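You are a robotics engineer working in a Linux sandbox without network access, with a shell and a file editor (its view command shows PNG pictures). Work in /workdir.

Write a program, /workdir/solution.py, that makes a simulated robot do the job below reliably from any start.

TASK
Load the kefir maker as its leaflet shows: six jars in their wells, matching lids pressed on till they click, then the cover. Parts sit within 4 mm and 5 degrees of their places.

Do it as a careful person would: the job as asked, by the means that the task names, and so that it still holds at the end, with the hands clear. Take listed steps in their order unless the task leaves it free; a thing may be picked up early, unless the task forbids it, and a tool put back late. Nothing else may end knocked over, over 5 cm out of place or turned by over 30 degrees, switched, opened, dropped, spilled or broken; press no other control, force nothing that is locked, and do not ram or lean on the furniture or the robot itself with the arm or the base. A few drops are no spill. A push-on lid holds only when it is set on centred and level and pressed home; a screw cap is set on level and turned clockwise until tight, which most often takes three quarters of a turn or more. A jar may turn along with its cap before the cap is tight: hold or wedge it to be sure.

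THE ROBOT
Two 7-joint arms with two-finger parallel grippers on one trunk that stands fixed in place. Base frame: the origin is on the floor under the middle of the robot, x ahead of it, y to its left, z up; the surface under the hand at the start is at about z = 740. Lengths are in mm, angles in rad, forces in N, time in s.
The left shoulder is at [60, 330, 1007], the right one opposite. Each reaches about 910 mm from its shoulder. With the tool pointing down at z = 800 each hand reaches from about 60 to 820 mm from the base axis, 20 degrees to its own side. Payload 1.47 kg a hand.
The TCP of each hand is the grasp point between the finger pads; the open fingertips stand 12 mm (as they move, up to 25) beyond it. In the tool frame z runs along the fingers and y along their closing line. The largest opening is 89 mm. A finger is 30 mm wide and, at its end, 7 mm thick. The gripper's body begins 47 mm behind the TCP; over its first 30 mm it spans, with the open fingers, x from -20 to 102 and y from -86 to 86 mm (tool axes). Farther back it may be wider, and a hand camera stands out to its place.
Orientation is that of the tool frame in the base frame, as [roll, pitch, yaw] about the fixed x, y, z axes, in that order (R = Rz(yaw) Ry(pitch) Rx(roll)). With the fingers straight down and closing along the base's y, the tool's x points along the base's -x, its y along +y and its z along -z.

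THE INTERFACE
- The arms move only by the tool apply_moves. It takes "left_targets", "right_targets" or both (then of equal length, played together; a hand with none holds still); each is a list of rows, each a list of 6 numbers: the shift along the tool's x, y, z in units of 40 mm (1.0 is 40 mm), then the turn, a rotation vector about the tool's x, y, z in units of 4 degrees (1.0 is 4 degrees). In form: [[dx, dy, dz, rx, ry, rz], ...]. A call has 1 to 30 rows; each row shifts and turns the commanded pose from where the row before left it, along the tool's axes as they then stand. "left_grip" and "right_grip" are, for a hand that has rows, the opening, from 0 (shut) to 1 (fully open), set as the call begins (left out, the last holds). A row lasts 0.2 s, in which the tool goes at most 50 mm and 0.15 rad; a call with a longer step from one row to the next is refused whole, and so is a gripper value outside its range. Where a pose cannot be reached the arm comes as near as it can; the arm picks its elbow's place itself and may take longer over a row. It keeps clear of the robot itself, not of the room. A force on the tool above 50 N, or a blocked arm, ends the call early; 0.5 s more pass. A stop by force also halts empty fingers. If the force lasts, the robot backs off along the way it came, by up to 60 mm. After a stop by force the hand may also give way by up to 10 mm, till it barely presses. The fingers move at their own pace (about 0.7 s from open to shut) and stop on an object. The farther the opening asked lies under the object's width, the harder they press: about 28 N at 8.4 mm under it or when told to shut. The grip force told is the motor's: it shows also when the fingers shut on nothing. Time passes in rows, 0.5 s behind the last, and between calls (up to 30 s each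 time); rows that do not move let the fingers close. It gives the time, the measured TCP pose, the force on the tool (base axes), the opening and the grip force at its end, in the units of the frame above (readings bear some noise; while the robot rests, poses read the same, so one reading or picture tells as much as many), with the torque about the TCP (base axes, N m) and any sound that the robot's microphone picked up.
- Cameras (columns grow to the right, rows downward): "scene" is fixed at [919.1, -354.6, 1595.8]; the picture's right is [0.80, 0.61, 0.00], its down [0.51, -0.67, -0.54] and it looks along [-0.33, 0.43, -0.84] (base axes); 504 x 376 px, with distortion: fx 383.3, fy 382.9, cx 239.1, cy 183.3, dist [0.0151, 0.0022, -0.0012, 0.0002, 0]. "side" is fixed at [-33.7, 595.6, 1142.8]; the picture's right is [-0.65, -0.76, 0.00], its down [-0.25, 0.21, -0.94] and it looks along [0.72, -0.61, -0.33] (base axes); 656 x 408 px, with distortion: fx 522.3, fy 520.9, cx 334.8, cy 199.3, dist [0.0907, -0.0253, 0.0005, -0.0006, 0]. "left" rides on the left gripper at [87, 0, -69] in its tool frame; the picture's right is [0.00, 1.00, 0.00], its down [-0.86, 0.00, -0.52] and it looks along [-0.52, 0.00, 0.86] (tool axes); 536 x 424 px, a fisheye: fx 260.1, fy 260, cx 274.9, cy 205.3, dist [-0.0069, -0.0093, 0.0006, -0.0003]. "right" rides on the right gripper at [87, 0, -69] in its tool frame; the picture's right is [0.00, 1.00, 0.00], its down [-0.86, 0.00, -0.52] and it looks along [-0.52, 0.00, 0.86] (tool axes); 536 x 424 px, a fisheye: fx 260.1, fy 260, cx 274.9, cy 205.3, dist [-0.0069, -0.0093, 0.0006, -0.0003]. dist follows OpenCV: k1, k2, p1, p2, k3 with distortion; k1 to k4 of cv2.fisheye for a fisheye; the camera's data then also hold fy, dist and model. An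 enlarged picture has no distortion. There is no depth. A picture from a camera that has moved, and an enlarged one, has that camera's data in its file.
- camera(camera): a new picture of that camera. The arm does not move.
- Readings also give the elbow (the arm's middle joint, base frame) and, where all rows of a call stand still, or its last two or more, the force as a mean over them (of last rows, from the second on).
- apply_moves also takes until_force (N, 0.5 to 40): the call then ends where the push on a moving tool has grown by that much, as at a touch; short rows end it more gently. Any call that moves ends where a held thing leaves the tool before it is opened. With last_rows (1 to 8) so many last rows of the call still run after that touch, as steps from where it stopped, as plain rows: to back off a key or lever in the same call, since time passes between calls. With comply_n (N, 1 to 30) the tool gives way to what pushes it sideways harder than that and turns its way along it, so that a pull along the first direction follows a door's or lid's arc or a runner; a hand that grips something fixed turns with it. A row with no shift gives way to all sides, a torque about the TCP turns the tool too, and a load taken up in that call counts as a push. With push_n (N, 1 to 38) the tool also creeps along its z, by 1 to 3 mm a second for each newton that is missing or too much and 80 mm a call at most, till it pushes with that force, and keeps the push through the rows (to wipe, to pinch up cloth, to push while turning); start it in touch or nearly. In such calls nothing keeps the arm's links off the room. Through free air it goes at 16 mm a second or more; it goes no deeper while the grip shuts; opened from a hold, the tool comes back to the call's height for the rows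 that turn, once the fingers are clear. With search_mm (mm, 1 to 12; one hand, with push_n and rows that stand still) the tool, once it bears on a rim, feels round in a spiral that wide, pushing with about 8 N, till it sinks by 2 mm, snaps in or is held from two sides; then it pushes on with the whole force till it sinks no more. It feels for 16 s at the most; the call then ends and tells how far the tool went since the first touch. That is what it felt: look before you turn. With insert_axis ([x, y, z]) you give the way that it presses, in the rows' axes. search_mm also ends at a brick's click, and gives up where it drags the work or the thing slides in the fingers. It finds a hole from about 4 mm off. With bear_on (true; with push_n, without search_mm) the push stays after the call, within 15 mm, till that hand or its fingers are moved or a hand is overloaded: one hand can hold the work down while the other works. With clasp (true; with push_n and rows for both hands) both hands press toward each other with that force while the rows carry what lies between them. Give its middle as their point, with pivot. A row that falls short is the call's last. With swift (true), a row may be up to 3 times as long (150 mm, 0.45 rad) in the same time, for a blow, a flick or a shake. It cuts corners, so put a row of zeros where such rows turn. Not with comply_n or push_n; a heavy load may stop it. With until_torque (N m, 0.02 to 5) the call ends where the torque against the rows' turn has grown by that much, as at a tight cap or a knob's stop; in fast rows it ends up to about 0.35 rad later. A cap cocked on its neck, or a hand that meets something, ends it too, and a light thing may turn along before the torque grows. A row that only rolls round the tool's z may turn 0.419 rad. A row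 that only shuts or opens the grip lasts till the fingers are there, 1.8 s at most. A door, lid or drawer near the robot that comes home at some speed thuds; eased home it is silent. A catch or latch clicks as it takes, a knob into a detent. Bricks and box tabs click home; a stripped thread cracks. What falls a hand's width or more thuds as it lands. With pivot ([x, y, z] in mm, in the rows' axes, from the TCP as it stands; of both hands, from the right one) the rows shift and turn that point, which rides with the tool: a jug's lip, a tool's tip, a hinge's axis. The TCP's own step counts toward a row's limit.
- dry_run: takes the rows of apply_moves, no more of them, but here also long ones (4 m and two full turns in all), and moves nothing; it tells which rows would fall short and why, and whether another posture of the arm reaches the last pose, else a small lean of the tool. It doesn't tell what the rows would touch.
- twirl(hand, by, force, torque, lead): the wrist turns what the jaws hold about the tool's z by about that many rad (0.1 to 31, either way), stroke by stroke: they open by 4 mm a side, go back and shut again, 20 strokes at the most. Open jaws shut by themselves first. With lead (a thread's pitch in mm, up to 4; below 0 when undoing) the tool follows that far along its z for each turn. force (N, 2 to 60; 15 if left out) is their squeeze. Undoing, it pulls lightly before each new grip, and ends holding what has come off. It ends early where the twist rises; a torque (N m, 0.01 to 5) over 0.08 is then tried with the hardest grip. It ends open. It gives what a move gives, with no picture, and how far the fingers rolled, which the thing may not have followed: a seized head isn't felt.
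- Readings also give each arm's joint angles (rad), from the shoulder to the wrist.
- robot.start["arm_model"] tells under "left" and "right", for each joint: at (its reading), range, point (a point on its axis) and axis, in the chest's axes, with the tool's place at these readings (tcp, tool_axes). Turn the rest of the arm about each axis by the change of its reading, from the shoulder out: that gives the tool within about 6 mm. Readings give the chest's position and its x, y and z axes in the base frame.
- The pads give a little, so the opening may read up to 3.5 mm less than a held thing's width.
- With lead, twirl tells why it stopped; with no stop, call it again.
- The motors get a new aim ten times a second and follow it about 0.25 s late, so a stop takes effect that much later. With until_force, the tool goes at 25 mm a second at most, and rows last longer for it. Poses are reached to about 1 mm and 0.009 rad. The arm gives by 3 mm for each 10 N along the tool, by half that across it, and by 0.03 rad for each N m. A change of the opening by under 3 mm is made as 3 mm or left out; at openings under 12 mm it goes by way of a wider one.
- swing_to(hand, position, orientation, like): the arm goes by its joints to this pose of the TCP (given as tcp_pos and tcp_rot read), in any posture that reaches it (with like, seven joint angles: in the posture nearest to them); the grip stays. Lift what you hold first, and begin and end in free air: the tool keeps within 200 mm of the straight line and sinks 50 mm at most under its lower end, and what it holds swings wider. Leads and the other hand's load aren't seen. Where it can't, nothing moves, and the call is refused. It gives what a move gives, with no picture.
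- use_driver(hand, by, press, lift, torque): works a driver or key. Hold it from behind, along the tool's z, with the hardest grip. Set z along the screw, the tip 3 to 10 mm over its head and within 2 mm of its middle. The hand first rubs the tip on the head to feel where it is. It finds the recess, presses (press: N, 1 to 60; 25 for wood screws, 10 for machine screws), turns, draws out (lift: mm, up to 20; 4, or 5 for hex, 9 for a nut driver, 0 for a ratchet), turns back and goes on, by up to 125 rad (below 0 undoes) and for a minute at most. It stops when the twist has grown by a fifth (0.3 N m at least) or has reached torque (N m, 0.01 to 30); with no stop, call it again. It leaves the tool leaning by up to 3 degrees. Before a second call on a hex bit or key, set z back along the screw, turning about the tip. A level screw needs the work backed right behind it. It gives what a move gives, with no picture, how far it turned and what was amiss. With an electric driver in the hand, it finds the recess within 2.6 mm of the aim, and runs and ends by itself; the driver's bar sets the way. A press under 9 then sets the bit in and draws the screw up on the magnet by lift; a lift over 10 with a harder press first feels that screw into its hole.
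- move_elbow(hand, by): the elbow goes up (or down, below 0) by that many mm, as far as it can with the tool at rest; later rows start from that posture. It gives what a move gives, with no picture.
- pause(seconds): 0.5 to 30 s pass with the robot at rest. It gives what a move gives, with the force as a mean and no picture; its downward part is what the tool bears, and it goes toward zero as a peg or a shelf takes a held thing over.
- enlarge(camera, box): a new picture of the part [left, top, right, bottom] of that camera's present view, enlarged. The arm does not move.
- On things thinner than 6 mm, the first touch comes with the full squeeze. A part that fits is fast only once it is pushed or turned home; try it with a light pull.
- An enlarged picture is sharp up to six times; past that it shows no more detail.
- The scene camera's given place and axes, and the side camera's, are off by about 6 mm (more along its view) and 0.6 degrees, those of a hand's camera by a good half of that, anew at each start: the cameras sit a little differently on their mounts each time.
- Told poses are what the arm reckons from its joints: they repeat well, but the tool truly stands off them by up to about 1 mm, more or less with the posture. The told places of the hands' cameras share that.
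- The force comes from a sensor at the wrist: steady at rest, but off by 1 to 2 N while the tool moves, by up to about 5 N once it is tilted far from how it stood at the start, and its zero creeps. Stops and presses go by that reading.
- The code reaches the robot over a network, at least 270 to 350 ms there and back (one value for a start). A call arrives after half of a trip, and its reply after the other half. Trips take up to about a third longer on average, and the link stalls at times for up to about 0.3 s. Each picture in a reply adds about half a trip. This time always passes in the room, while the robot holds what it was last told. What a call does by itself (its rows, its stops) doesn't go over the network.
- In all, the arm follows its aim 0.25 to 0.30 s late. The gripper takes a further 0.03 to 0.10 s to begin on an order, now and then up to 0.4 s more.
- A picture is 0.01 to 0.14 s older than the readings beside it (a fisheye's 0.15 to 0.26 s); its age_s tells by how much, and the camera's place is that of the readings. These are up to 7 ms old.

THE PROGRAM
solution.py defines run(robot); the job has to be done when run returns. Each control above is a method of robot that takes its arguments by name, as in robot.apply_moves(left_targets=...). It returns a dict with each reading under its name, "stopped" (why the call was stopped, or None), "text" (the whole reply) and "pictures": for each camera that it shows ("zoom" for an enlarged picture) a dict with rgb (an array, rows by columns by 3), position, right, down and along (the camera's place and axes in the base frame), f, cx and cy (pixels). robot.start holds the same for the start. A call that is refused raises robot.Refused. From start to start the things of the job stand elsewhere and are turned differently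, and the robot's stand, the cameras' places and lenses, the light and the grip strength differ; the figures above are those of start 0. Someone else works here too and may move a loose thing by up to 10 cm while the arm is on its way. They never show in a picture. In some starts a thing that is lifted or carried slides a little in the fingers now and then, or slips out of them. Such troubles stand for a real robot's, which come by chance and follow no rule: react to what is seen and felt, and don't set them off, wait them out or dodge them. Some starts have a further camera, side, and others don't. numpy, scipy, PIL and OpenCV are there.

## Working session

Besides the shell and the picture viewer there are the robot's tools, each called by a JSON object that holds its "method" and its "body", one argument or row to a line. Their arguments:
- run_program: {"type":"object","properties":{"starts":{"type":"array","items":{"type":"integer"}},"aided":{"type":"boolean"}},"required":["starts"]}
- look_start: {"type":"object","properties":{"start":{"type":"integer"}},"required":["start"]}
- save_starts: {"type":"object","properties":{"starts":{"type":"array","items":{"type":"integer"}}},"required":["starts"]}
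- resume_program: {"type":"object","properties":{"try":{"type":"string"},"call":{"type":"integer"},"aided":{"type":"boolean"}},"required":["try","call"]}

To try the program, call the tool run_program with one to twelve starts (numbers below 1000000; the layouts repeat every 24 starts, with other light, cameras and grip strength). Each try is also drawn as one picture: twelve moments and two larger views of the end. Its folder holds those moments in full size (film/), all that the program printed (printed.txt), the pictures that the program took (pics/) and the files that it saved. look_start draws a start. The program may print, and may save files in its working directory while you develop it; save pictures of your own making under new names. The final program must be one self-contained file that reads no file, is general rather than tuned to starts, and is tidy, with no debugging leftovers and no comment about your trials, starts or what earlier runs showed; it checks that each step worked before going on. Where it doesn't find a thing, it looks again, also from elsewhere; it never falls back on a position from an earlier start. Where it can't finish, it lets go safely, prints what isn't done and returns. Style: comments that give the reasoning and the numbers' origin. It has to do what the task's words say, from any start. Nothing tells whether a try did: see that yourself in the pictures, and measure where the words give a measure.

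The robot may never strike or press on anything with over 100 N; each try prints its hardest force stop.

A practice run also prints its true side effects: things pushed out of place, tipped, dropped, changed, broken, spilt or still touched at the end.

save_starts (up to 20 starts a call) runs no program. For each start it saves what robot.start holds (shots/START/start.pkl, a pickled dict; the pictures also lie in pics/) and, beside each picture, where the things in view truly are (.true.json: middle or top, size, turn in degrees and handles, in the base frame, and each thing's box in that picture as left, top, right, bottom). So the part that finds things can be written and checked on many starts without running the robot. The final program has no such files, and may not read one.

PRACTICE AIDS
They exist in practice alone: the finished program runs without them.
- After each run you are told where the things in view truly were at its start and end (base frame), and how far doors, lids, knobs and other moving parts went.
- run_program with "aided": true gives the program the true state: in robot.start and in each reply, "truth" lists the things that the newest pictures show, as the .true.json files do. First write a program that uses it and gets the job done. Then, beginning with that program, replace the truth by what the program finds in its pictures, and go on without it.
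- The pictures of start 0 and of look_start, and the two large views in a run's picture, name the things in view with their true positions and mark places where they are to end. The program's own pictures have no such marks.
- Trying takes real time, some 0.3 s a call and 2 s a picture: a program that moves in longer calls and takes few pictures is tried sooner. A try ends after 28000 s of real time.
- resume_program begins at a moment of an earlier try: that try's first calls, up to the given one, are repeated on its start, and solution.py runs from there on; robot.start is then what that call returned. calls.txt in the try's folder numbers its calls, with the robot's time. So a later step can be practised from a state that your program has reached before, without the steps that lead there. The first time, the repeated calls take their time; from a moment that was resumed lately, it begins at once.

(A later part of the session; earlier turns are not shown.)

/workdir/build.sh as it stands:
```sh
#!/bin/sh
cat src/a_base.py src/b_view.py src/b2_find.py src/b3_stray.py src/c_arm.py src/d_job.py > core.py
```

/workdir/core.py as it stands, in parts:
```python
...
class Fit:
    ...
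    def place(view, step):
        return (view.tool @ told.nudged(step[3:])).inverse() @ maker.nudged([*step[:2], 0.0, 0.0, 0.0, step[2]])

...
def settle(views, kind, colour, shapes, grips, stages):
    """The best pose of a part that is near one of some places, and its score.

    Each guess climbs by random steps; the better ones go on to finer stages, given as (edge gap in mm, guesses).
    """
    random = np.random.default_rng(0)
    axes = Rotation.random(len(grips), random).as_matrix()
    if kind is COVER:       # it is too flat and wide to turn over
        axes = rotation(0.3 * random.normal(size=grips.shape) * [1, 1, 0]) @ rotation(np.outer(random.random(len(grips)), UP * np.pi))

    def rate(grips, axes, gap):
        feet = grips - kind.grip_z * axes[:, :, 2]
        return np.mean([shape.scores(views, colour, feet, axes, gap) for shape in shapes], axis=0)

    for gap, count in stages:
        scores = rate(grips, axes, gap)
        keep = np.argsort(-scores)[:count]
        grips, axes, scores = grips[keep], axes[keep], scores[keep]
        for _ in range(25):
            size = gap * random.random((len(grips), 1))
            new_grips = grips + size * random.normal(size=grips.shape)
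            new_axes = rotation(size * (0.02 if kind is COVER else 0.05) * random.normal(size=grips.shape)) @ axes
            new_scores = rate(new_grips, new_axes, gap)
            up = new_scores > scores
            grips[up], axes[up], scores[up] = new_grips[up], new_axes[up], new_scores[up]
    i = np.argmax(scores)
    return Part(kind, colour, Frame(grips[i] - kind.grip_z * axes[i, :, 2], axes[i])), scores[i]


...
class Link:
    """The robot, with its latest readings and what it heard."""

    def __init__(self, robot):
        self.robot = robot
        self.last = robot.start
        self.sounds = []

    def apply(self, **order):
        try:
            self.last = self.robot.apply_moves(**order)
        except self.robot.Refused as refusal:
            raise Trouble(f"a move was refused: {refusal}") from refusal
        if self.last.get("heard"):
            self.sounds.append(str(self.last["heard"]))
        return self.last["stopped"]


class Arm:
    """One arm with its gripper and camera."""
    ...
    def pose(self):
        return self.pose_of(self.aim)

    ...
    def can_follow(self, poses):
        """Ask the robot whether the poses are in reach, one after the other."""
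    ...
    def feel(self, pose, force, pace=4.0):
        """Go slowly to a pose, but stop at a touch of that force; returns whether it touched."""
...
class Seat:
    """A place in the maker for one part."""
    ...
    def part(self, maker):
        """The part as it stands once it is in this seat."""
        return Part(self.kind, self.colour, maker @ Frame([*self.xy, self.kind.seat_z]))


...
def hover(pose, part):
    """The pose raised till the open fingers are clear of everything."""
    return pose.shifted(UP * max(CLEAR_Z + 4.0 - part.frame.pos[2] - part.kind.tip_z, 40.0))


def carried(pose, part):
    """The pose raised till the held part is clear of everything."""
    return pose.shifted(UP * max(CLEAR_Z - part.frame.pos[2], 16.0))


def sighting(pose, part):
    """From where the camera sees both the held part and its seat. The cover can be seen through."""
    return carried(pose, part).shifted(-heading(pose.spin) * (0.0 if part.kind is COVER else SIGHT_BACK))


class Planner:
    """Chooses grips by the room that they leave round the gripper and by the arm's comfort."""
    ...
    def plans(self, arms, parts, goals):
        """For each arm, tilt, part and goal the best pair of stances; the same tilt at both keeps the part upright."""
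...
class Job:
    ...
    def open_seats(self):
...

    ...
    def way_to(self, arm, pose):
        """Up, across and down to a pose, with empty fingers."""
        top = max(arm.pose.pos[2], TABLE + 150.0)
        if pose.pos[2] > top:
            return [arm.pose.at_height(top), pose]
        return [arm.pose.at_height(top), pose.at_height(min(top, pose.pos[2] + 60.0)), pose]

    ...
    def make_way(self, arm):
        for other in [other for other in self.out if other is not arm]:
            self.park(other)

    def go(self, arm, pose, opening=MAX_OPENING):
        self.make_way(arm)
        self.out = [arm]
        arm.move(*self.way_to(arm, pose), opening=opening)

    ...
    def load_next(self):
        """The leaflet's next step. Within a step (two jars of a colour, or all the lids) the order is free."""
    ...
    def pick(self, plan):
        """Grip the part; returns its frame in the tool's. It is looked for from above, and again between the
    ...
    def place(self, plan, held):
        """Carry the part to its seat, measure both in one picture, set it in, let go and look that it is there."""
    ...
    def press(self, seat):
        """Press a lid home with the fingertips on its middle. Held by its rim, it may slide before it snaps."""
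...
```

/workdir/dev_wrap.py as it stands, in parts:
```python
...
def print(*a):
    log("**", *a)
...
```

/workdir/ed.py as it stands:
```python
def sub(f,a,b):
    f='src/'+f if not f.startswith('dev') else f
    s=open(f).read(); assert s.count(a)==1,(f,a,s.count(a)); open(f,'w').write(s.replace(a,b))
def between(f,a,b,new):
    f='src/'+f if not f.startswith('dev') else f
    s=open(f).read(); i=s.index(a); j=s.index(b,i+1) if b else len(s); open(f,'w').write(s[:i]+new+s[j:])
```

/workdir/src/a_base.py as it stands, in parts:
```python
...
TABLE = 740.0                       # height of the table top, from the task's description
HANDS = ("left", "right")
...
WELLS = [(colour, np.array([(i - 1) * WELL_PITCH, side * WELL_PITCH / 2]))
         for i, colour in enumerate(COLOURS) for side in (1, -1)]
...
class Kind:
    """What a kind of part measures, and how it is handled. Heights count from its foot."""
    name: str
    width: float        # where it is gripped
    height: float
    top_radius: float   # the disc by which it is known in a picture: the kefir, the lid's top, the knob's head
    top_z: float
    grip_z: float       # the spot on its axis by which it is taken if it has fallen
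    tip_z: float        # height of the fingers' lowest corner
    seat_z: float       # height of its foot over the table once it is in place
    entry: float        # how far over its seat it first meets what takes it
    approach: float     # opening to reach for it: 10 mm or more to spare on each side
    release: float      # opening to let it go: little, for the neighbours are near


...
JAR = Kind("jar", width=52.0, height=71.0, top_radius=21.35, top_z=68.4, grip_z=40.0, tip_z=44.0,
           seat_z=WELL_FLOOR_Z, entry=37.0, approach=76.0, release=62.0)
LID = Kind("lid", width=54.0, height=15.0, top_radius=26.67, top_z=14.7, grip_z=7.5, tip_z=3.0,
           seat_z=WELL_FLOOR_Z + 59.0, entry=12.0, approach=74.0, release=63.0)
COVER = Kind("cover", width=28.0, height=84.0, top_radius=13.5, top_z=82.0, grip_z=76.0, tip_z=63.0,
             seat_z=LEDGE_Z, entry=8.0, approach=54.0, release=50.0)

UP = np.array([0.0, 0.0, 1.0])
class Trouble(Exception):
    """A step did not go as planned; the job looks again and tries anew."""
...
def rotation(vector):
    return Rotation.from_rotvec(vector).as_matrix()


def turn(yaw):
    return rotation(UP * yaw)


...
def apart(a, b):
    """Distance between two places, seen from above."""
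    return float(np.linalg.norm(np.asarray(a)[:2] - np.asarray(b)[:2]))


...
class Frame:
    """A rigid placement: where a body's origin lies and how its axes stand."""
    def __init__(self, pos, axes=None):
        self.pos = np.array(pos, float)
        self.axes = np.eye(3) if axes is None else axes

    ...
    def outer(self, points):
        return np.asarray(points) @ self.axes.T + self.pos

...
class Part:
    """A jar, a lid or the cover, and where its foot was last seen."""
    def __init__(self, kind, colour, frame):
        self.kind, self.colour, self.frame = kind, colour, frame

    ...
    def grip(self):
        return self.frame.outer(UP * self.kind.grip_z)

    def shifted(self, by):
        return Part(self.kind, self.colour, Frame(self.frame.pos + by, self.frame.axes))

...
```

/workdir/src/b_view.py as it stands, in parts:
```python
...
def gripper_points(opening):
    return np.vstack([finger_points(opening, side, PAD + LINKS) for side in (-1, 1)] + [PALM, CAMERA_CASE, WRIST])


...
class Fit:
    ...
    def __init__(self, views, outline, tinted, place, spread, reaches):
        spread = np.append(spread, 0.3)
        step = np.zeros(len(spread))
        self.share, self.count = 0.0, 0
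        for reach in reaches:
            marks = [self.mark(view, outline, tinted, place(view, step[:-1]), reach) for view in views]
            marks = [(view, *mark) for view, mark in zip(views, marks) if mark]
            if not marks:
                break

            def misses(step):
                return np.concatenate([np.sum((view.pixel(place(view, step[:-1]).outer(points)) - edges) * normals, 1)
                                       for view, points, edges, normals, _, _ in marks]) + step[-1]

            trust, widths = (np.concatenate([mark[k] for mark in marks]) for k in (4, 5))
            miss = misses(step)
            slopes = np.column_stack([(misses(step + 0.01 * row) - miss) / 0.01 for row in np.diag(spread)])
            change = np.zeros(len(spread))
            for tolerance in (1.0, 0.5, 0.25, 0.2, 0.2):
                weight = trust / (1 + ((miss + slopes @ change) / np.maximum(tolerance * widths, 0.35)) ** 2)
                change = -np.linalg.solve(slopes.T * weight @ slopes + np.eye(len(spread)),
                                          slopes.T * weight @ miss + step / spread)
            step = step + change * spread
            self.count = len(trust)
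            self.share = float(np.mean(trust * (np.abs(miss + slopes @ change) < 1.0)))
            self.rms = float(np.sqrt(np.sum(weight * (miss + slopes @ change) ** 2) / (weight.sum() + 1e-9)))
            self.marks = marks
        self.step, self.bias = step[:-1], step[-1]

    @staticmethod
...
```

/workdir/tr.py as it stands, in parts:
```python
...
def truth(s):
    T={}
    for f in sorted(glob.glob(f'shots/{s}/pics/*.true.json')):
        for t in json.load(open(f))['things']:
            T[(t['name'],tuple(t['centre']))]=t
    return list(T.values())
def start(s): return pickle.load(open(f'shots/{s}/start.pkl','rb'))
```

```bash
cd /workdir; cat src/d_job.py
```

```text
# ---------------------------------------------------------------------------------------------------- planning

CLEAR_Z = TABLE + 106.0     # whatever travels keeps over this: a lidded jar in its well ends 92 mm up
SIGHT_BACK = 78.0           # so far short of its seat, a held part doesn't hide the seat from the camera
NEAR_X = 320.0              # the table ends not far behind this, so nothing is to be carried nearer
WRIST_RANGE = 2.15          # how far the tool may spin from the outward direction
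TILTS = np.radians([0, 10, 20, 30, 38, 46])     # a tilted tool reaches farther
SPINS = np.radians(np.arange(-210, 211, 7.5))


@dataclass
class Seat:
    """A place in the maker for one part."""
    kind: Kind
    colour: str
    xy: np.ndarray
    filled: bool = False
    clicked: bool = False

    @property
    def done(self):
        return self.filled and (self.clicked or self.kind is not LID)

    def part(self, maker):
        """The part as it stands once it is in this seat."""
        return Part(self.kind, self.colour, maker @ Frame([*self.xy, self.kind.seat_z]))


@dataclass
class Plan:
    """Which arm takes which part where, and how it stands at either end."""
    cost: float
    arm: Arm
    part: Part
    grasp: Pose
    goal: Part
    drop: Pose


def hover(pose, part):
    """The pose raised till the open fingers are clear of everything."""
    return pose.shifted(UP * max(CLEAR_Z + 4.0 - part.frame.pos[2] - part.kind.tip_z, 40.0))


def carried(pose, part):
    """The pose raised till the held part is clear of everything."""
    return pose.shifted(UP * max(CLEAR_Z - part.frame.pos[2], 16.0))


def sighting(pose, part):
    """From where the camera sees both the held part and its seat. The cover can be seen through."""
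    return carried(pose, part).shifted(-heading(pose.spin) * (0.0 if part.kind is COVER else SIGHT_BACK))


class Planner:
    """Chooses grips by the room that they leave round the gripper and by the arm's comfort."""

    def __init__(self, maker, parts, room):
        self.maker, self.parts, self.room = maker, parts, room

    def clearance(self, points, but):
        """The least gap to the maker and the parts. Fingers may skim the deck, whose height is known well."""
        local = self.maker.inner(points)
        gaps = [np.maximum(box_distance(local[:, :2], BODY_HALF, BODY_CORNER), local[:, 2] - DECK_Z + 7.0)]
        gaps += [part.distance(points) for part in self.parts
                 if apart(part.top, but.top) > 10.0 and apart(part.top, but.top) < 330.0]
        return np.min(gaps)

    def stances(self, arm, part, tilt, spins, picking):
        """(cost, pose) for the spins at which the arm can hold the part where it stands, cheapest first."""
        skin = gripper_points(part.kind.approach if picking else part.kind.release)
        stances = []
        for spin in spins:
            pose = holding(part.kind, part.frame.pos, spin, tilt)
            twist = abs(spin - arm.outward(pose.pos))
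            if twist > WRIST_RANGE:
                continue
            slack = min(map(arm.slack, (pose, hover(pose, part), (carried if picking else sighting)(pose, part))))
            if slack < 12.0:
                continue
            points = pose.outer(skin)
            gap = self.clearance(points, part)
            if gap < 2.5:
                continue
            cost = 0.3 * max(14.0 - gap, 0.0) ** 2 + 0.2 * max(50.0 - slack, 0.0) + 2.0 * twist
            if not picking:
                cost += 0.3 * max(NEAR_X - sighting(pose, part).pos[0], 0.0)
            if picking:     # things that the job doesn't know may stand near: prefer room that was seen empty
                low = points[points[:, 2] < TABLE + 130.0]
                cost += 60.0 * np.mean(~self.room.empty(low))
            stances.append((cost, pose))
        return sorted(stances, key=lambda stance: stance[0])

    def plans(self, arms, parts, goals):
        """For each arm, tilt, part and goal the best pair of stances; the same tilt at both keeps the part upright."""
        plans = []
        for arm, tilt, part in product(arms, TILTS, parts):
            grasps = self.stances(arm, part, tilt, SPINS, picking=True)
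            for goal in goals if grasps else []:
                if part.kind is COVER:      # the only part whose yaw matters; either way round fits
                    swing = wrap(goal.frame.yaw - part.frame.yaw, np.pi) + np.pi * np.arange(-1, 2)
                    pairs = [(grasp, drop) for grasp in grasps
                             for drop in self.stances(arm, goal, tilt, grasp[1].spin + swing, picking=False)]
                else:
                    pairs = product(grasps, self.stances(arm, goal, tilt, SPINS, picking=False))
                options = [Plan(a + b + 3.0 * abs(drop.spin - grasp.spin) + 30.0 * tilt, arm, part, grasp, goal, drop)
                           for (a, grasp), (b, drop) in pairs]
                plans += sorted(options, key=lambda plan: plan.cost)[:1]
        return sorted(plans, key=lambda plan: plan.cost)


# --------------------------------------------------------------------------------------------------------- job

NADIR = np.radians(30.0)    # at this tilt the hand's camera looks straight down
SURVEY = [(400.0, 250.0), (620.0, 230.0), (500.0, 30.0)]    # for the left hand; between them they see its half
TOUCH, PUSH, SNAP = 6.0, 14.0, 26.0     # to feel, to seat a jar or the cover, and for a lid, which snaps at 20 N
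MAX_TROUBLES = 14


class Job:
    def __init__(self, robot):
        self.link = Link(robot)
        self.arms = [Arm(self.link, name) for name in HANDS]
        self.out = list(self.arms)      # the arms that are over the table
        self.seats = [Seat(kind, colour, xy) for kind in (JAR, LID) for colour, xy in WELLS]
        self.seats.append(Seat(COVER, "green", np.zeros(2)))
        self.maker = self.room = None
        self.loose = []
        self.in_hand = None             # the plan whose part is in the fingers

    @property
    def open_seats(self):
        return [seat for seat in self.seats if not seat.done]

    @property
    def seated(self):
        return [seat.part(self.maker) for seat in self.seats if seat.filled]

    def work(self):
        troubles, in_doubt = 0, True
        while self.open_seats and troubles < MAX_TROUBLES:
            try:
                if in_doubt:
                    self.empty_hands()
                    self.take_stock(troubles)
                    in_doubt = False
                else:
                    self.load_next()
            except Trouble as trouble:
                print(f"Looking again, for {trouble}.")
                troubles, in_doubt = troubles + 1, True

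    # Only one arm is over the table at a time.

    def way_to(self, arm, pose):
        """Up, across and down to a pose, with empty fingers."""
        top = max(arm.pose.pos[2], TABLE + 150.0)
        if pose.pos[2] > top:
            return [arm.pose.at_height(top), pose]
        return [arm.pose.at_height(top), pose.at_height(min(top, pose.pos[2] + 60.0)), pose]

    def park(self, arm):
        aside = Pose([400.0, arm.side * 450.0, TABLE + 310.0], -arm.side * 0.3, 0.3)
        arm.move(arm.pose.at_height(max(arm.pose.pos[2], TABLE + 210.0)), aside)
        self.out.remove(arm)

    def make_way(self, arm):
        for other in [other for other in self.out if other is not arm]:
            self.park(other)

    def go(self, arm, pose, opening=MAX_OPENING):
        self.make_way(arm)
        self.out = [arm]
        arm.move(*self.way_to(arm, pose), opening=opening)

    def look_from(self, arm, pos, spin=None, tilt=NADIR):
        """A picture from a place, or from as near to it as the arm gets."""
        outward = arm.outward(pos)
        pose = Pose(pos, outward if spin is None else spin, tilt)
        while arm.slack(pose) < 25.0:
            pose = pose.shifted(-10.0 * heading(outward))
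        self.go(arm, pose)
        return arm.look()

    # Taking stock

    def take_stock(self, attempt):
        """Look over the whole table, from other places at each attempt, and find everything anew."""
        aside = 40.0 * heading(2.4 * attempt) * (attempt > 0)
        arms = sorted(self.arms, key=lambda arm: (arm not in self.out, arm.side))
        views = {arm: [self.look_from(arm, aside + [x, arm.side * y, TABLE + 300.0], spin=0.0) for x, y in SURVEY]
                 for arm in arms}
        survey = [view for arm in arms for view in views[arm]]
        maker = spot_maker(survey)
        for arm in reversed(arms):
            if not arm.calibrated:
                self.calibrate(arm, views[arm], maker)
        maker = self.face_label(maker)
        if self.maker is None or apart(maker.pos, self.maker.pos) > 8.0 or abs(wrap(maker.yaw - self.maker.yaw)) > 0.1:
            self.maker = maker
        self.maker = fit_maker(survey, self.maker, self.seated, 10.0) or self.maker
        self.room = Room(survey)
        self.check_seats(survey)
        wanted = Counter((seat.kind, seat.colour) for seat in self.seats if not seat.filled)
        self.loose = find_parts(survey, self.maker, wanted)

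    def calibrate(self, arm, survey, maker):
        """Close views of the deck with the hand spun far either way fix the camera's mount, as do the far ones."""
        outward = arm.outward(maker.pos)
        close = [self.look_from(arm, maker.pos + UP * height, outward + spin, 0.0)
                 for spin, height in ((-1.8, 160.0), (0.0, 200.0), (1.8, 160.0))]
        arm.mount, arm.calibrated = fit_mount(close + survey, maker), True
        for view in survey:
            view.mount = arm.mount

    def face_label(self, maker):
        """The maker's frame with the label toward -y. Nobody turns it round, so that is looked for only once."""
        flipped = Frame(maker.pos, maker.axes @ turn(np.pi))
        if self.maker is not None:
            return maker if abs(wrap(maker.yaw - self.maker.yaw)) < np.pi / 2 else flipped
        posts = [(arm, maker.outer([along, side * 200.0, 190.0]))
                 for arm in self.arms for side in (-1, 1) for along in (0.0, 60.0, -60.0)]
        posts.sort(key=lambda post: apart(post[1], [420.0, post[0].side * 150.0]) + 150.0 * (post[0] not in self.out))
        for arm, pos in posts[:6]:
            side = label_side([self.look_from(arm, pos - 40.0 * heading(arm.outward(pos)))], maker)
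            if side:
                return maker if side < 0 else flipped
        raise Trouble("the maker's label is not to be seen")

    def check_seats(self, views):
        """See which wells hold their jars, and which of those bear their lids. A lid that clicked stays on."""
        for jar, lid in zip(self.seats[:6], self.seats[6:12]):
            bare, lidded = (spot_top(views, seat.part(self.maker), 4.0, seat.colour)[1] for seat in (jar, lid))
            lid.filled = lid.clicked or lidded > max(bare, FOUND)
            jar.filled = lid.filled or bare > FOUND

    # Loading

    def load_next(self):
        """The leaflet's next step. Within a step (two jars of a colour, or all the lids) the order is free."""
        first = self.open_seats[0]
        seats = [seat for seat in self.open_seats if (seat.kind, seat.colour) == (first.kind, first.colour)]
        for seat in seats:
            if seat.filled:
                return self.press(seat)
        parts = [part for part in self.loose if (part.kind, part.colour) == (first.kind, first.colour)]
        if not parts:
            raise Trouble(f"no {first.part(self.maker)} is in sight")
        goals = [seat.part(self.maker) for seat in seats]
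        plan = self.choose(parts, goals)
        seat = seats[goals.index(plan.goal)]
        held = self.pick(plan)
        self.place(plan, held)
        self.loose.remove(plan.part)
        seat.filled = True
        print(f"The {plan.part} is in place.")

    def choose(self, parts, goals):
        """The cheapest plan that the robot agrees it can follow. A change of arms costs a little."""
        plans = Planner(self.maker, self.loose + self.seated, self.room).plans(self.arms, parts, goals)
        for plan in sorted(plans, key=lambda plan: plan.cost + 6.0 * (plan.arm not in self.out))[:12]:
            self.make_way(plan.arm)
            way = self.way_to(plan.arm, hover(plan.grasp, plan.part))
            way += [plan.grasp, carried(plan.grasp, plan.part), sighting(plan.drop, plan.goal), plan.drop]
            if plan.arm.can_follow(way):
                return plan
        raise Trouble(f"no hand can bring a {parts[0]} to its place")

    def pick(self, plan):
        """Grip the part; returns its frame in the tool's. It is looked for from above, and again between the
        open fingers, for someone may move it meanwhile."""
        arm, part, kind = plan.arm, plan.part, plan.part.kind
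        self.go(arm, hover(plan.grasp, part), kind.approach)
        part = measure([arm.look()], part, 12.0)
        if part is None:
            raise Trouble(f"the {plan.part} is not where it was")
        plan.grasp = holding(kind, part.frame.pos, plan.grasp.spin, plan.grasp.tilt)
        if apart(plan.grasp.pos, arm.aim.pos) > 3.0:
            arm.move(hover(plan.grasp, part))
        if arm.feel(plan.grasp, TOUCH, pace=5.0):
            raise Trouble(f"the fingers met something on their way to the {part}")
        part = measure([arm.look()], part, 5.0)
        if part is None:
            raise Trouble(f"the {plan.part} is not between the fingers")
        self.in_hand = plan
        arm.grip(0.0)
        if not arm.holds(kind):
            raise Trouble(f"the grip on the {part} failed")
        held = arm.tool.inverse() @ part.frame
        held.pos[1] = 0.0       # the fingers centre it
        return held

    def sight(self, view, goal, held):
        """The seat as this view shows it. A lid goes by its jar's top, since the jar has play in its well."""
        maker = fit_maker([view], self.maker, self.seated + ([] if goal.kind is COVER else [held]), 6.0)
        if maker is None:
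            raise Trouble("the maker is not where it was")
        goal = Part(goal.kind, goal.colour, maker @ self.maker.inverse() @ goal.frame)
        self.maker = Frame([*maker.pos[:2], TABLE], maker.axes)
        if goal.kind is not LID:
            return goal
        below = UP * (LID.seat_z - JAR.seat_z)
        jar = measure([view], Part(JAR, goal.colour, Frame(goal.frame.pos - below)), 4.0)
        if jar is None:
            raise Trouble(f"the {goal.colour} jar doesn't show in its well")
        return Part(LID, goal.colour, Frame(jar.frame.pos + below))

    def place(self, plan, held):
        """Carry the part to its seat, measure both in one picture, set it in, let go and look that it is there."""
        arm, kind = plan.arm, plan.part.kind
        arm.move(carried(plan.grasp, plan.part), sighting(plan.drop, plan.goal), pace=30.0)
        view = arm.look()
        part = measure_held(view, Part(kind, plan.part.colour, view.tool @ held))
        if part is None or not arm.holds(kind):
            raise Trouble(f"the {plan.part} is no longer well in the fingers")
        goal = self.sight(view, plan.goal, part)
        held = view.tool.inverse() @ part.frame
        lean = np.arcsin(part.frame.axes[:, 2] @ heading(plan.drop.spin))
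        askew = wrap(goal.frame.yaw - part.frame.yaw, np.pi) if kind is COVER else 0.0
        pose = Pose(plan.drop.pos, plan.drop.spin + askew, plan.drop.tilt + lean * (abs(lean) > 0.025))
        pose = pose.shifted(goal.frame.pos - (pose @ held).pos)
        arm.move(carried(pose, goal), pose.shifted(UP * (kind.entry + 6.0)), pace=25.0)
        pose = pose.shifted((goal.frame.pos - (arm.tool @ held).pos) * [1, 1, 0])
        arm.move(pose.shifted(UP * (kind.entry + 5.0)))
        self.insert(arm, pose, goal)
        self.let_go(arm, goal)
        seen = measure([arm.look()], goal, 6.0)
        if seen is None or apart(seen.top, goal.top) > 3.5 or abs(wrap(seen.frame.yaw - goal.frame.yaw)) > 0.06:
            raise Trouble(f"the {goal} doesn't sit right")

    def insert(self, arm, pose, goal):
        """Lower the part by feel to the pose at which it is home. If it lands on a rim, feel round for the way in."""
        def high():
            return arm.tool.pos[2] - pose.pos[2]

        if not arm.feel(pose.shifted(-UP * 14.0), TOUCH, pace=4.0):
            raise Trouble(f"the {goal} met no seat")
        if high() > 5.0:
            arm.feel(pose.shifted(-UP * 25.0), PUSH, pace=3.0)
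        if high() > 5.0:
            arm.search(PUSH, 3.0)
        if high() > 5.0:
            raise Trouble(f"the {goal} doesn't go in")

    def press(self, seat):
        """Press a lid home with the fingertips on its middle. Held by its rim, it may slide before it snaps."""
        lid = seat.part(self.maker)
        stances = [(arm, pressing(lid.top, arm.pose.spin, tilt)) for arm in self.out for tilt in TILTS]
        stances += [(arm, pressing(lid.top, arm.outward(lid.top), tilt)) for arm in self.arms for tilt in TILTS]
        for arm, home in stances:
            above = home.shifted(UP * 20.0)
            if arm.slack(home) > 20.0 and arm.can_follow([*self.way_to(arm, above), home]):
                break
        else:
            raise Trouble(f"no hand can press the {lid}")
        self.go(arm, home.shifted(UP * 8.0), PRESS_OPENING)
        self.link.sounds.clear()
        for force in (SNAP, SNAP + 10.0):
            arm.feel(arm.pose.shifted(-UP * 40.0), force, pace=3.0)
            seat.clicked = any("snap" in sound for sound in self.link.sounds)
            if seat.clicked:
                break
        arm.move(home.shifted(UP * 40.0), pace=25.0)
        if not seat.clicked:
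            raise Trouble(f"the {lid} did not click")
        print(f"The {lid} clicked.")

    def let_go(self, arm, part):
        arm.grip(part.kind.release)
        self.in_hand = None
        arm.move(hover(arm.pose, part).shifted(UP * 20.0), pace=25.0)

    def empty_hands(self):
        """Set a held part back where it was taken, and draw the open fingers straight up."""
        plan, self.in_hand = self.in_hand, None
        for arm in self.out:
            arm.wake()
            if plan and plan.arm is arm and arm.read("opening") > 10.0:
                above = carried(plan.grasp, plan.part).shifted(UP * 15.0)
                arm.move(arm.pose.at_height(max(above.pos[2], arm.pose.pos[2])), above, pace=25.0)
                arm.feel(plan.grasp.shifted(-UP * 8.0), TOUCH, pace=5.0)
                arm.grip(plan.part.kind.approach)
            if arm.pose.pos[2] < TABLE + 170.0:
                arm.move(arm.pose.at_height(TABLE + 170.0), pace=25.0)

    def finish(self):
        """Leave the hands empty and clear, and say what is left undone."""
        try:
            self.empty_hands()
            for arm in list(self.out):
                self.park(arm)
        except Trouble as trouble:
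            print(f"The hands may not be clear, for {trouble}.")
        undone = [f"{seat.colour} {seat.kind.name}" for seat in self.open_seats]
        print("Not in place: " + ", ".join(undone) if undone else "The kefir maker is loaded and covered.")


def run(robot):
    job = Job(robot)
    try:
        job.work()
    finally:
        job.finish()
```

```bash
cd /workdir; cat dev_wrap.py dev_drop.py dc.py e4.py dv.py sh.py tr.py
```

```text
# ======================================================================================= development only
import pickle, sys, traceback
np.set_printoptions(precision=1, suppress=True, linewidth=200)
_shots, _log, _link, _brief = [], open("log.txt", "w"), [], []
_print = print
def log(*a):
    _print("%6.1f" % (_link[0].last["time"] if _link else 0), *a, file=_log, flush=True)
def print(*a):
    log("**", *a)
    if ("in place." not in a[0] and "clicked." not in a[0]) or "Not" in a[0]: _brief.append("%d:%s" % (_link[0].last["time"], a[0].replace("Looking again, for ", "")[:70]))
def _show(x):
    if isinstance(x, Part): return "%s%s%s" % (x, x.frame.pos, " lean %.1f" % np.degrees(x.frame.lean) if x.frame.lean > .01 else "")
    if isinstance(x, Pose): return "P%s/%.0f/%.0f" % (x.pos, np.degrees(x.spin), np.degrees(x.tilt))
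    if isinstance(x, Frame): return "F%s/%.1f" % (x.pos, np.degrees(x.yaw))
    if isinstance(x, Plan): return "plan %.0f %s %s %s -> %s %s" % (x.cost, x.arm.name, _show(x.part), _show(x.grasp), _show(x.goal), _show(x.drop))
    if isinstance(x, (list, tuple)): return "[" + ", ".join(map(_show, x)) + "]"
    if isinstance(x, (float, np.floating)): return "%.2f" % x
    if isinstance(x, (View, Job, Arm, Fit)): return "."
    return str(x)
def _trace(owner, name, args=True):
    f = owner[name] if isinstance(owner, dict) else getattr(owner, name)
    def g(*a, **k):
        r = f(*a, **k); log(name, _show([x for x in a if isinstance(x, (Part, Frame, float))]) if args else "", "=>", _show(r)); return r
    if isinstance(owner, dict): owner[name] = g
    else: setattr(owner, name, g)
for _n in ("measure", "measure_held", "fit_maker", "label_side", "find_parts", "spot_maker"): _trace(globals(), _n)
_trace(Job, "choose", False); _trace(Job, "sight")
_look = Arm.look
def _look2(self):
    r = self.link.robot.camera(camera=self.name); p = r["pictures"][self.name]
    tag = sys._getframe(1).f_code.co_name
    if tag == "look_from": tag = sys._getframe(2).f_code.co_name
    _shots.append(dict(tag=tag, hand=self.name, picture=p, pos=self.tool.pos, axes=self.tool.axes, mpos=self.mount.pos, maxes=self.mount.axes, opening=self.read("opening"), truth=r.get("truth"), time=self.link.last["time"]))
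    log("shot", len(_shots) - 1, tag)
    return View(p, self.tool, self.mount, self.read("opening"))
Arm.look = _look2
_apply = Link.apply
def _apply2(self, **k):
    if not _link: _link.append(self)
    r = _apply(self, **k); h = "left" if "left_targets" in k else "right"; l = self.last
    if r or l.get("heard") or len(k) > 1 and set(k) - {h + "_targets"} != {h + "_grip"} or k.get(h + "_grip") == 0:
        log("   ", h[0], {a: b for a, b in k.items() if "targets" not in a and a != "insert_axis"}, np.array(l[h + "_tcp_pos"]), "F", l[h + "_contact_force"], "op", l[h + "_opening"], l[h + "_grasp_force"], l.get("heard", ""), (r or "")[:200].replace("\n", " "))
    return r
Link.apply = _apply2
_insert = Job.insert
def _insert2(self, arm, pose, goal):
    log("insert", _show(pose)); _insert(self, arm, pose, goal); log("inserted", arm.tool.pos - pose.pos)
Job.insert = _insert2
_run = run
def run(robot):
    try:
        _run(robot)
    except Exception:
        log(traceback.format_exc()); _brief.append("CRASH " + traceback.format_exc()[-300:])
    finally:
        pickle.dump(_shots, open("shots.pkl", "wb")); _print(" | ".join(_brief)[-700:])

# ---- data: drop parts on purpose
MODE = "@MODE@"
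rng = np.random.default_rng()
NAME = {"pink": "cherry", "white": "plain", "yellow": "apricot"}
_cases = []
def _work(self):
    self.take_stock(0)
    skipped = []
    for seat in list(self.seats):
        if seat.kind is LID and not self.seats[[id(s) for s in self.seats].index(id(seat)) - 6].filled: continue
        if seat.kind is COVER and MODE != "cover": continue
        drop = {"jar": seat.kind is JAR and rng.random() < 0.75, "lid": seat.kind is LID and rng.random() < 0.85, "cover": seat.kind is COVER}[MODE]
        for attempt in range(4 if MODE != "cover" else 8):
            try:
                parts = [p for p in self.loose if (p.kind, p.colour) == (seat.kind, seat.colour)]
                if not parts: break
                plan = self.choose(parts, [seat.part(self.maker)]); arm = plan.arm
                held = self.pick(plan); self.loose.remove(plan.part)
                if not drop or attempt == 3 and MODE != "cover":
                    self.place(plan, held); seat.filled = True
                    if seat.kind is LID: self.press(seat)
                    break
                frames = arm.steps([carried(plan.grasp, plan.part), sighting(plan.drop, plan.goal)], 30.0)
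                k = int(rng.integers(4, len(frames) + 1))
                arm.play(frames[:k]); at = arm.tool.pos; self.in_hand = None
                arm.play((frames[k:] + frames[-1:] * 3)[:3], 89.0); arm.wake()
                self.look_from(arm, np.array([at[0] - 60, at[1], TABLE + 260.0]))
                key = {"jar": NAME.get(seat.colour, "") + " kefir jar", "lid": "kefir jar lid", "cover": "kefir maker cover"}[seat.kind.name]
                known = [p.frame.pos + UP * p.kind.height / 2 for p in self.loose + self.seated] + skipped
                T = [t for t in _shots[-1]["truth"] if t["name"] == key and min([np.linalg.norm(np.array(t["centre"]) - p) for p in known] + [99]) > 6]
                t = min(T, key=lambda t: apart(t["centre"], at)) if T else None
                log("DROP", seat.colour, seat.kind.name, k, len(frames), at, t and (t["centre"], t["tilt"], t["foot_top_z"]))
                _brief.append("%s %s" % (seat.kind.name, t and (t["tilt"], t["foot_top_z"][0] - 740)))
                if t and t["tilt"] < 2 and t["foot_top_z"][0] < 742:
                    self.loose.append(Part(seat.kind, seat.colour, Frame(t["centre"][:2] + [TABLE], turn(np.radians(t["yaw"])))))
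                    continue
                first = len(_shots) - 1
                for a in sorted(self.arms, key=lambda a: a is not arm):
                    for x, y in SURVEY: self.look_from(a, np.array([x, a.side * y, TABLE + 300.0]), spin=0.0)
                if t:
                    c = np.array(t["centre"]); skipped.append(c)
                    a = self.arms[0] if c[1] > 0 else self.arms[1]
                    for spin, tilt in ((-1.6, 0.0), (0.0, 0.0), (1.6, 0.0), (0.0, 0.5)):
                        self.look_from(a, np.array([c[0], c[1], TABLE + 190.0]) - heading(a.outward(c)) * 100 * (tilt > 0), a.outward(c) + spin, tilt)
                _cases.append(dict(kind=seat.kind.name, colour=seat.colour, at=at, truth=t, shots=(first, len(_shots)), maker=(self.maker.pos, self.maker.axes),
                                   known=[(p.kind.name, p.colour, p.frame.pos, p.frame.axes) for p in self.loose + self.seated], others=[s for s in skipped[:-1]]))
                pickle.dump(_cases, open("cases.pkl", "wb"))
                break
            except Trouble as e:
                log("trouble", e)
                try: self.empty_hands()
                except Trouble: pass
                break
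Job.work = _work
from dv import *
import glob,pickle
KIND={'jar':JAR,'lid':LID,'cover':COVER}
def all_cases(pat='runs/01[567]*'):
    for d in sorted(glob.glob(pat)):
        try: C=pickle.load(open(d+'/cases.pkl','rb'))
        except FileNotFoundError: continue
        S=shots(d[5:])
        for c in C:
            if not c['truth'] or c['truth']['centre'][2]<700: continue
            c['run']=d[5:]; c['S']=S[c['shots'][0]:c['shots'][1]]; c['K']=KIND[c['kind']]
            c['maker']=Frame(*c['maker']); c['known']=[Part(KIND[k],col,Frame(p,a)) for k,col,p,a in c['known']]
            yield c
from dc import *
import sys
ims=[];lab=[]
sel=[int(a) for a in sys.argv[1:]]
for n,c in enumerate(all_cases()):
    if sel and n not in sel: continue
    t=c['truth']; K=c['K']; V=[view(s) for s in c['S']]; cen=np.array(t['centre'])
    known=c['known']+[Part(K,'x',Frame(o-UP*K.height/2)) for o in c['others']]
    t0=time.time(); p,s=spot_stray(V[1:7],K,c['colour'],c['maker'],known); t1=time.time()
    mid=lambda p:p.frame.outer(UP*K.height/2)
    if p is None: print(n,'none'); continue
    e1=mid(p)-cen
    if np.linalg.norm(e1)>30 and K is not COVER: p=Part(K,c['colour'],Frame(cen-UP*K.grip_z))
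    q,s2=measure_stray(V[7:],p)
    print(n,c['colour'],c['kind'],t['tilt'],'| spot %.2f'%s,e1.round(0),'| near %.2f'%s2,(mid(q)-cen).round(1),'lean %.0f'%np.degrees(q.frame.lean),'| %.1f %.1f s'%(t1-t0,time.time()-t1))
    v=V[-1]; eye=q.frame.inner(v.camera.pos)[None]
    pts=np.vstack([q.frame.outer(sh.seen_from(eye)[0][0]) for sh in SILHOUETTES[K]]+[q.top])
    ims.append(cv2.resize(draw(v,pts=pts,k=2,box=(v.project(cen),62 if K is not COVER else 190)),(248,248),interpolation=cv2.INTER_AREA)); lab.append(str(n))
show(ims,6,labels=lab)
from core import *
from sh import *
import time
np.set_printoptions(precision=2,suppress=True,linewidth=190)
def view(s,mount=None): return View(s['picture'],Frame(s['pos'],s['axes']),mount or Frame(s['mpos'],s['maxes']),s['opening'])
def tframe(t): return Frame(t['centre'][:2]+[t['foot_top_z'][0]],turn(np.radians(t['yaw'])))
def things(S):
    T={}
    for s in S:
        for t in s['truth'] or []: T[(t['name'],tuple(t['centre']))]=t
    return list(T.values())
def draw(v,fit=None,pts=None,k=2,box=None,mask=False):
    im=v.lens['rgb'][:,:,::-1].copy()
    if mask: im[v.clear<.5]=im[v.clear<.5]//2+np.uint8([100,0,0])
    im=cv2.resize(im,None,fx=k,fy=k,interpolation=cv2.INTER_CUBIC)
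    P=lambda p:tuple(int(x) for x in np.round(((p+.5)*k-.5)*16))
    if fit is not None:
        for m in getattr(fit,'marks',[]):
            if m[0] is v:
                for e,t in zip(m[2],m[4]): cv2.circle(im,P(e),16,(0,int(255*t),255-int(255*t)),-1,cv2.LINE_AA,4)
    if pts is not None:
        for p in v.project(pts): cv2.circle(im,P(p),12,(255,0,0),-1,cv2.LINE_AA,4)
    if box is not None:
        c,h=box; c=np.clip(c,h,np.array(v.clear.shape[::-1])-h); im=im[int((c[1]-h)*k):int((c[1]-h)*k)+int(2*h*k),int((c[0]-h)*k):int((c[0]-h)*k)+int(2*h*k)]
    return im
_pix=View.pixel; _clr=View.clear_of_gripper
def _pixel(self,P):
    if self.lens.get('model')=='fisheye': return _pix(self,P)
    l=self.lens; return np.stack([l['cx']+l['f']*P[...,0]/P[...,2],l['cy']+l['f']*P[...,1]/P[...,2]],-1)
def _clear(self,o):
    if self.lens.get('model')=='fisheye': return _clr(self,o)
    return cv2.erode(np.ones(self.rgb.shape[:2],np.uint8),np.ones((9,9),np.uint8),borderValue=0).astype(np.float32)
View.pixel=_pixel; View.clear_of_gripper=_clear
import pickle,cv2,numpy as np
from mont import mont
def shots(run): return pickle.load(open(f'runs/{run}/shots.pkl','rb'))
def bgr(s): return s['picture']['rgb'][:,:,::-1].copy()
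def show(ims,cols,w=None,labels=None,out='v/a.png'):
    if w: ims=[cv2.resize(i,None,fx=w/i.shape[1],fy=w/i.shape[1],interpolation=cv2.INTER_AREA) for i in ims]
    mont(ims,cols,out,labels)
import json,glob,pickle
def truth(s):
    T={}
    for f in sorted(glob.glob(f'shots/{s}/pics/*.true.json')):
        for t in json.load(open(f))['things']:
            T[(t['name'],tuple(t['centre']))]=t
    return list(T.values())
def start(s): return pickle.load(open(f'shots/{s}/start.pkl','rb'))
```

```bash
cd /workdir; ls runs; ls runs/014*; nproc; free -g
```

```text
003_start1
004_start0
005_start0
006_start0
007_start0
008_start0
009_start0
010_start0
011_start1
011_start4
011_start7
012_start24
012_start25
012_start26
012_start27
012_start28
012_start29
012_start30
012_start31
012_start32
012_start33
012_start34
012_start35
013_start36
013_start37
014_start38
014_start39
014_start40
014_start41
014_start42
014_start43
015_start26
015_start29
015_start33
016_start25
016_start28
016_start31
017_start27
017_start30
017_start32
017_start34
018_start30
runs/014_start38:
calls.txt
film
film.png
log.txt
pics
printed.txt
shots.pkl
solution.py

runs/014_start39:
calls.txt
film
film.png
log.txt
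pics
printed.txt
shots.pkl
solution.py

runs/014_start40:
calls.txt
film
film.png
log.txt
pics
printed.txt
shots.pkl
solution.py

runs/014_start41:
calls.txt
film
film.png
log.txt
pics
printed.txt
shots.pkl
solution.py

runs/014_start42:
calls.txt
film
film.png
log.txt
pics
printed.txt
shots.pkl
solution.py

runs/014_start43:
calls.txt
film
film.png
log.txt
pics
printed.txt
shots.pkl
solution.py
2
               total        used        free      shared  buff/cache   available
Mem:               3           0           2           0           0           3
Swap:              0           0           0
```

```bash
cd /workdir; tail -c 600 runs/015_start26/printed.txt; echo; tail -c 400 runs/016_start25/printed.txt; echo; grep -h "\*\* Looking" runs/012*/log.txt runs/013*/log.txt runs/014*/log.txt | cut -c1-130 | head -60
```

```text
jar (90, -1.0) | jar (0, 55.0) | jar (90, -11.0) | jar (0, 55.0) | jar (0, 0.0) | jar (90, -8.0) | 460:Not in place: pink jar, pink jar, white jar, white jar, yellow jar, ye

lid (180, 0.0) | lid (135, 51.0) | lid (132, 51.0) | lid (180, 0.0) | 603:Not in place: pink lid, pink lid, white lid, yellow lid, yellow lid, g

 148.5 ** Looking again, for the white jar is not where it was.
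 389.1 ** Looking again, for the right arm stopped: stopped in row 15 (right hand): the force on the tool passed its limit at 53 N
 429.2 ** Looking again, for no white jar is in sight.
 460.3 ** Looking again, for no white jar is in sight.
 491.5 ** Looking again, for the maker's deck doesn't show well.
 518.4 ** Looking again, for no white jar is in sight.
 549.0 ** Looking again, for no white jar is in sight.
 579.3 ** Looking again, for the maker's deck doesn't show well.
 606.0 ** Looking again, for no white jar is in sight.
 638.5 ** Looking again, for the maker's deck doesn't show well.
 665.4 ** Looking again, for no white jar is in sight.
 696.6 ** Looking again, for no white jar is in sight.
 727.7 ** Looking again, for the maker's deck doesn't show well.
 754.7 ** Looking again, for no white jar is in sight.
 294.3 ** Looking again, for the pink lid doesn't go in.
 338.2 ** Looking again, for the maker's deck doesn't show well.
 364.4 ** Looking again, for the maker's deck doesn't show well.
 390.6 ** Looking again, for the maker's deck doesn't show well.
 417.3 ** Looking again, for the maker's deck doesn't show well.
 443.5 ** Looking again, for the maker's deck doesn't show well.
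 470.3 ** Looking again, for the maker's deck doesn't show well.
 497.0 ** Looking again, for the maker's deck doesn't show well.
 523.6 ** Looking again, for the maker's deck doesn't show well.
 551.4 ** Looking again, for the maker's deck doesn't show well.
 578.1 ** Looking again, for the maker's deck doesn't show well.
 604.3 ** Looking again, for the maker's deck doesn't show well.
 630.8 ** Looking again, for the maker's deck doesn't show well.
 658.5 ** Looking again, for the maker's deck doesn't show well.
 123.6 ** Looking again, for the pink jar doesn't sit right.
 235.6 ** Looking again, for the yellow jar is not between the fingers.
 286.1 ** Looking again, for the yellow jar is not between the fingers.
 600.5 ** Looking again, for no hand can bring a cover to its place.
 159.6 ** Looking again, for the pink jar doesn't sit right.
 307.3 ** Looking again, for no hand can bring a pink lid to its place.
 363.4 ** Looking again, for no hand can bring a white lid to its place.
 210.6 ** Looking again, for the right arm stopped: stopped in row 5 (right hand): the held thing left the tool; the commanded pos
 341.1 ** Looking again, for the pink lid doesn't go in.grep: runs/012*/log.txt: No such file or directory
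```

```bash
cd /workdir; cp -r src src_v2; cat > /tmp/p1.py <<'EOF'
from ed import *
sub('a_base.py','''    approach: float     # opening to reach for it: 10 mm or more to spare on each side
    release: float      # opening to let it go: little, for the neighbours are near
''','''    opening: float      # to reach for it and to let it go: little to spare, for its neighbours may be near
''')
sub('a_base.py','entry=37.0, approach=76.0, release=62.0)','entry=37.0, opening=62.0)')
sub('a_base.py','entry=12.0, approach=74.0, release=63.0)','entry=12.0, opening=63.0)')
sub('a_base.py','entry=8.0, approach=54.0, release=50.0)','entry=8.0, opening=50.0)')
sub('b_view.py','''            self.rms = float(np.sqrt(np.sum(weight * (miss + slopes @ change) ** 2) / (weight.sum() + 1e-9)))
            self.marks = marks
        self.step, self.bias = step[:-1], step[-1]
''','''        self.step = step[:-1]
''')
sub('c_arm.py','''    """The robot, with its latest readings and what it heard."""''','''    """The robot, with its latest readings and whether a lid's snap was heard."""''')
sub('c_arm.py','''        self.sounds = []
''','''        self.snapped = False
''')
sub('c_arm.py','''        if self.last.get("heard"):
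            self.sounds.append(str(self.last["heard"]))
''','''        self.snapped |= "snap" in str(self.last.get("heard"))
''')
sub('d_job.py','''        skin = gripper_points(part.kind.approach if picking else part.kind.release)
''','''        skin = gripper_points(part.kind.opening)
''')
sub('d_job.py','''    def __init__(self, maker, parts, room):
        self.maker, self.parts, self.room = maker, parts, room
''','''    def __init__(self, maker, parts, room, failed):
        self.maker, self.parts, self.room, self.failed = maker, parts, room, failed
''')
sub('d_job.py','''            if picking:     # things that the job doesn't know may stand near: prefer room that was seen empty
                low = points[points[:, 2] < TABLE + 130.0]
                cost += 60.0 * np.mean(~self.room.empty(low))
''','''            if picking:     # things that the job doesn't know may stand near: prefer room that was seen empty
                low = points[points[:, 2] < TABLE + 130.0]
                cost += 60.0 * np.mean(~self.room.empty(low))
            cost += sum(40.0 * np.cos(spin - other.spin) ** 4 for other in self.failed
                        if apart(other.pos, pose.pos) < 25.0)
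''')
sub('d_job.py','''        self.in_hand = None             # the plan whose part is in the fingers
''','''        self.in_hand = None             # the plan whose part is in the fingers
        self.failed = []                # poses at which the fingers met something
''')
between('d_job.py','    def load_next(self):','    def pick(self, plan):','''    def load_next(self):
        """The leaflet's next step. Within a step (two jars of a colour, or all the lids) the order is free."""
        first = self.open_seats[0]
        step = [seat for seat in self.open_seats
                if seat.kind is first.kind and (seat.kind is LID or seat.colour == first.colour)]
        for seat in step:
            if seat.filled:
                return self.press(seat)
        for colour in dict.fromkeys(seat.colour for seat in step):
            seats = [seat for seat in step if seat.colour == colour]
            parts = [part for part in self.loose if (part.kind, part.colour) == (first.kind, colour)]
            goals = [seat.part(self.maker) for seat in seats]
            plan = self.choose(self.planner.plans(self.arms, parts, goals))
            if plan:
                return self.load(plan, seats[goals.index(plan.goal)])
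        raise Trouble(f"no {first.part(self.maker)} can be brought to its place")

    def load(self, plan, seat):
        held = self.pick(plan)
        self.link.snapped = False
        try:
            self.place(plan, held)
        finally:    # a lid may snap home already as it is set on, and then never again
            seat.clicked = seat.kind is LID and self.link.snapped
        self.loose.remove(plan.part)
        seat.filled = True
        print(f"The {plan.part} is in place.")
        if seat.kind is LID:
            self.press(seat)

    def choose(self, plans):
        """The cheapest plan that the robot agrees it can follow, if any. A change of arms costs a little."""
        for plan in sorted(plans, key=lambda plan: plan.cost + 6.0 * (plan.arm not in self.out))[:12]:
            self.make_way(plan.arm)
            way = self.way_to(plan.arm, hover(plan.grasp, plan.part))
            way += [plan.grasp, carried(plan.grasp, plan.part), sighting(plan.drop, plan.goal), plan.drop]
            if plan.arm.can_follow(way):
                return plan
        return None

''')
sub('d_job.py','''    def work(self):
''','''    @property
    def planner(self):
        return Planner(self.maker, self.loose + self.seated, self.room, self.failed)

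    def work(self):
''')
sub('d_job.py','self.go(arm, hover(plan.grasp, part), kind.approach)','self.go(arm, hover(plan.grasp, part), kind.opening)')
sub('d_job.py','''        if arm.feel(plan.grasp, TOUCH, pace=5.0):
''','''        if arm.feel(plan.grasp, TOUCH, pace=5.0):
            self.failed.append(plan.grasp)
''')
sub('d_job.py','''        self.link.sounds.clear()
        for force in (SNAP, SNAP + 10.0):
            arm.feel(arm.pose.shifted(-UP * 40.0), force, pace=3.0)
            seat.clicked = any("snap" in sound for sound in self.link.sounds)
''','''        self.link.snapped = False
        for force in (SNAP, SNAP + 10.0):
            arm.feel(arm.pose.shifted(-UP * 40.0), force, pace=3.0)
            seat.clicked |= self.link.snapped
''')
sub('d_job.py','arm.grip(part.kind.release)','arm.grip(part.kind.opening)')
sub('d_job.py','arm.grip(plan.part.kind.approach)','arm.grip(plan.part.kind.opening)')
sub('b3_stray.py','''        axes = rotation(0.3 * random.normal(size=grips.shape) * [1, 1, 0]) @ rotation(np.outer(random.random(len(grips)), UP * np.pi))
''','''        axes = rotation(random.normal(size=grips.shape) * [0.3, 0.3, 0.0])
        axes = axes @ rotation(np.outer(random.random(len(grips)), UP * np.pi))
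''')
EOF
PYTHONPATH=. python3 /tmp/p1.py && sh build.sh && cat core.py dev_wrap.py > solution.py && python3 -c "import solution" && rm -f log.txt
cat > f1.py <<'EOF'
# offline feasibility over the 24 layouts
from dv import *
from tr import *
class R: pass
class FakeRoom:
    def empty(self,p): return np.ones(len(p),bool)
import sys
for s in range(24):
    T=truth(s); r=R(); r.start=start(s); link=Link(r); arms=[Arm(link,n) for n in HANDS]
    mk=[t for t in T if t['name']=='kefir maker'][0]; maker=Frame(mk['centre'][:2]+[TABLE],turn(np.radians(mk['yaw'])))
    parts=[]
    for t in T:
        K=JAR if t['name'].endswith('kefir jar') else LID if t['name']=='kefir jar lid' else COVER if t['name']=='kefir maker cover' else None
        if K: parts.append(Part(K,'x',Frame(t['centre'][:2]+[TABLE],turn(np.radians(t['yaw'])))))
    seats=[Seat(k,c,xy) for k in (JAR,LID) for c,xy in WELLS]
    out=[]
    for K in (JAR,LID,COVER):
        loose=[p for p in parts if [JAR,LID,COVER].index(p.kind)>=[JAR,LID,COVER].index(K)]
        seated=[x.part(maker) for x in seats if x.kind is JAR or K is COVER]
        P=Planner(maker,loose+seated,FakeRoom(),[])
        goals=[x.part(maker) for x in seats if x.kind is K] or [Seat(COVER,'g',np.zeros(2)).part(maker)]
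        for p in loose:
            if p.kind is K:
                pl=P.plans(arms,[p],goals)
                cs=[min([x.cost for x in pl if x.goal is g]+[999]) for g in goals]
                out.append('%d'%max(cs))
        out.append('|')
    print(s,len(parts),' '.join(out),flush=True)
EOF
timeout 560 python3 f1.py
```

```text
0 13 49 8 7 8 35 8 | 8 9 8 9 9 8 | 17 |
1 13 10 38 10 10 26 10 | 14 13 24 13 12 14 | 14 |
2 13 6 7 7 37 7 7 | 9 9 6 9 27 6 | 7 |
3 13 7 6 12 6 12 7 | 25 6 6 6 7 6 | 12 |
4 13 6 22 6 37 7 48 | 7 7 6 7 6 27 | 24 |
5 13 8 23 13 49 8 23 | 7 13 11 17 7 11 | 14 |
6 13 12 999 25 77 25 25 | 14 14 10 14 11 48 | 16 |
7 13 37 37 38 45 37 50 | 22 20 18 28 18 18 | 22 |
8 13 45 10 8 39 38 16 | 8 9 8 9 10 15 | 6 |
9 13 5 57 5 5 53 8 | 4 6 6 6 5 6 | 6 |
10 13 23 9 8 9 44 53 | 8 8 9 8 8 8 | 7 |
11 13 26 6 7 24 6 28 | 10 7 8 9 9 8 | 12 |
12 13 7 39 8 22 7 7 | 13 6 19 27 13 30 | 12 |
13 13 30 49 10 13 11 11 | 16 12 21 10 10 12 | 7 |
14 13 16 34 16 16 48 15 | 19 16 15 18 15 16 | 13 |
15 13 22 7 7 24 8 15 | 12 8 7 8 7 28 | 7 |
16 13 19 35 9 22 9 9 | 20 9 7 17 7 9 | 12 |
17 13 33 13 17 19 12 13 | 16 14 13 13 12 12 | 11 |
18 13 6 6 6 11 5 35 | 9 8 6 13 13 5 | 9 |
19 13 8 7 25 22 8 25 | 15 7 7 7 7 6 | 7 |
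20 13 6 6 22 23 6 37 | 10 6 7 10 10 12 | 7 |
21 13 11 31 10 51 10 17 | 9 11 21 11 9 10 | 6 |
22 13 5 5 5 5 35 19 | 7 5 6 8 4 8 | 7 |
23 13 9 9 60 9 10 36 | 7 8 12 6 7 8 | 6 |
```

```bash
cd /workdir; sed -e 's/for s in range(24)/for s in (6,)/' -e "s/out.append('%d'%max(cs))/print(K.name,p.frame.pos,np.round(cs),maker.pos,np.degrees(maker.yaw))/" f1.py > /tmp/f1b.py; PYTHONPATH=. python3 /tmp/f1b.py; python3 -c "
from tr import *
for t in truth(6):
    if 'jar' in t['name'] and 'lid' not in t['name']: print(t['name'],t['centre'])"
```

```text
cherry kefir jar [470.0, -116.0, 775.0]
cherry kefir jar [875.0, -139.0, 775.0]
plain kefir jar [531.0, -229.0, 775.0]
plain kefir jar [847.0, 19.0, 775.0]
apricot kefir jar [630.0, -203.0, 775.0]
apricot kefir jar [744.0, -196.0, 775.0]Traceback (most recent call last):
  File "/tmp/f1b.py", line 2, in <module>
    from dv import *
  File "/workdir/dv.py", line 1, in <module>
    from core import *
  File "/workdir/core.py", line 16, in <module>
    import cv2
ModuleNotFoundError: No module named 'cv2'
```

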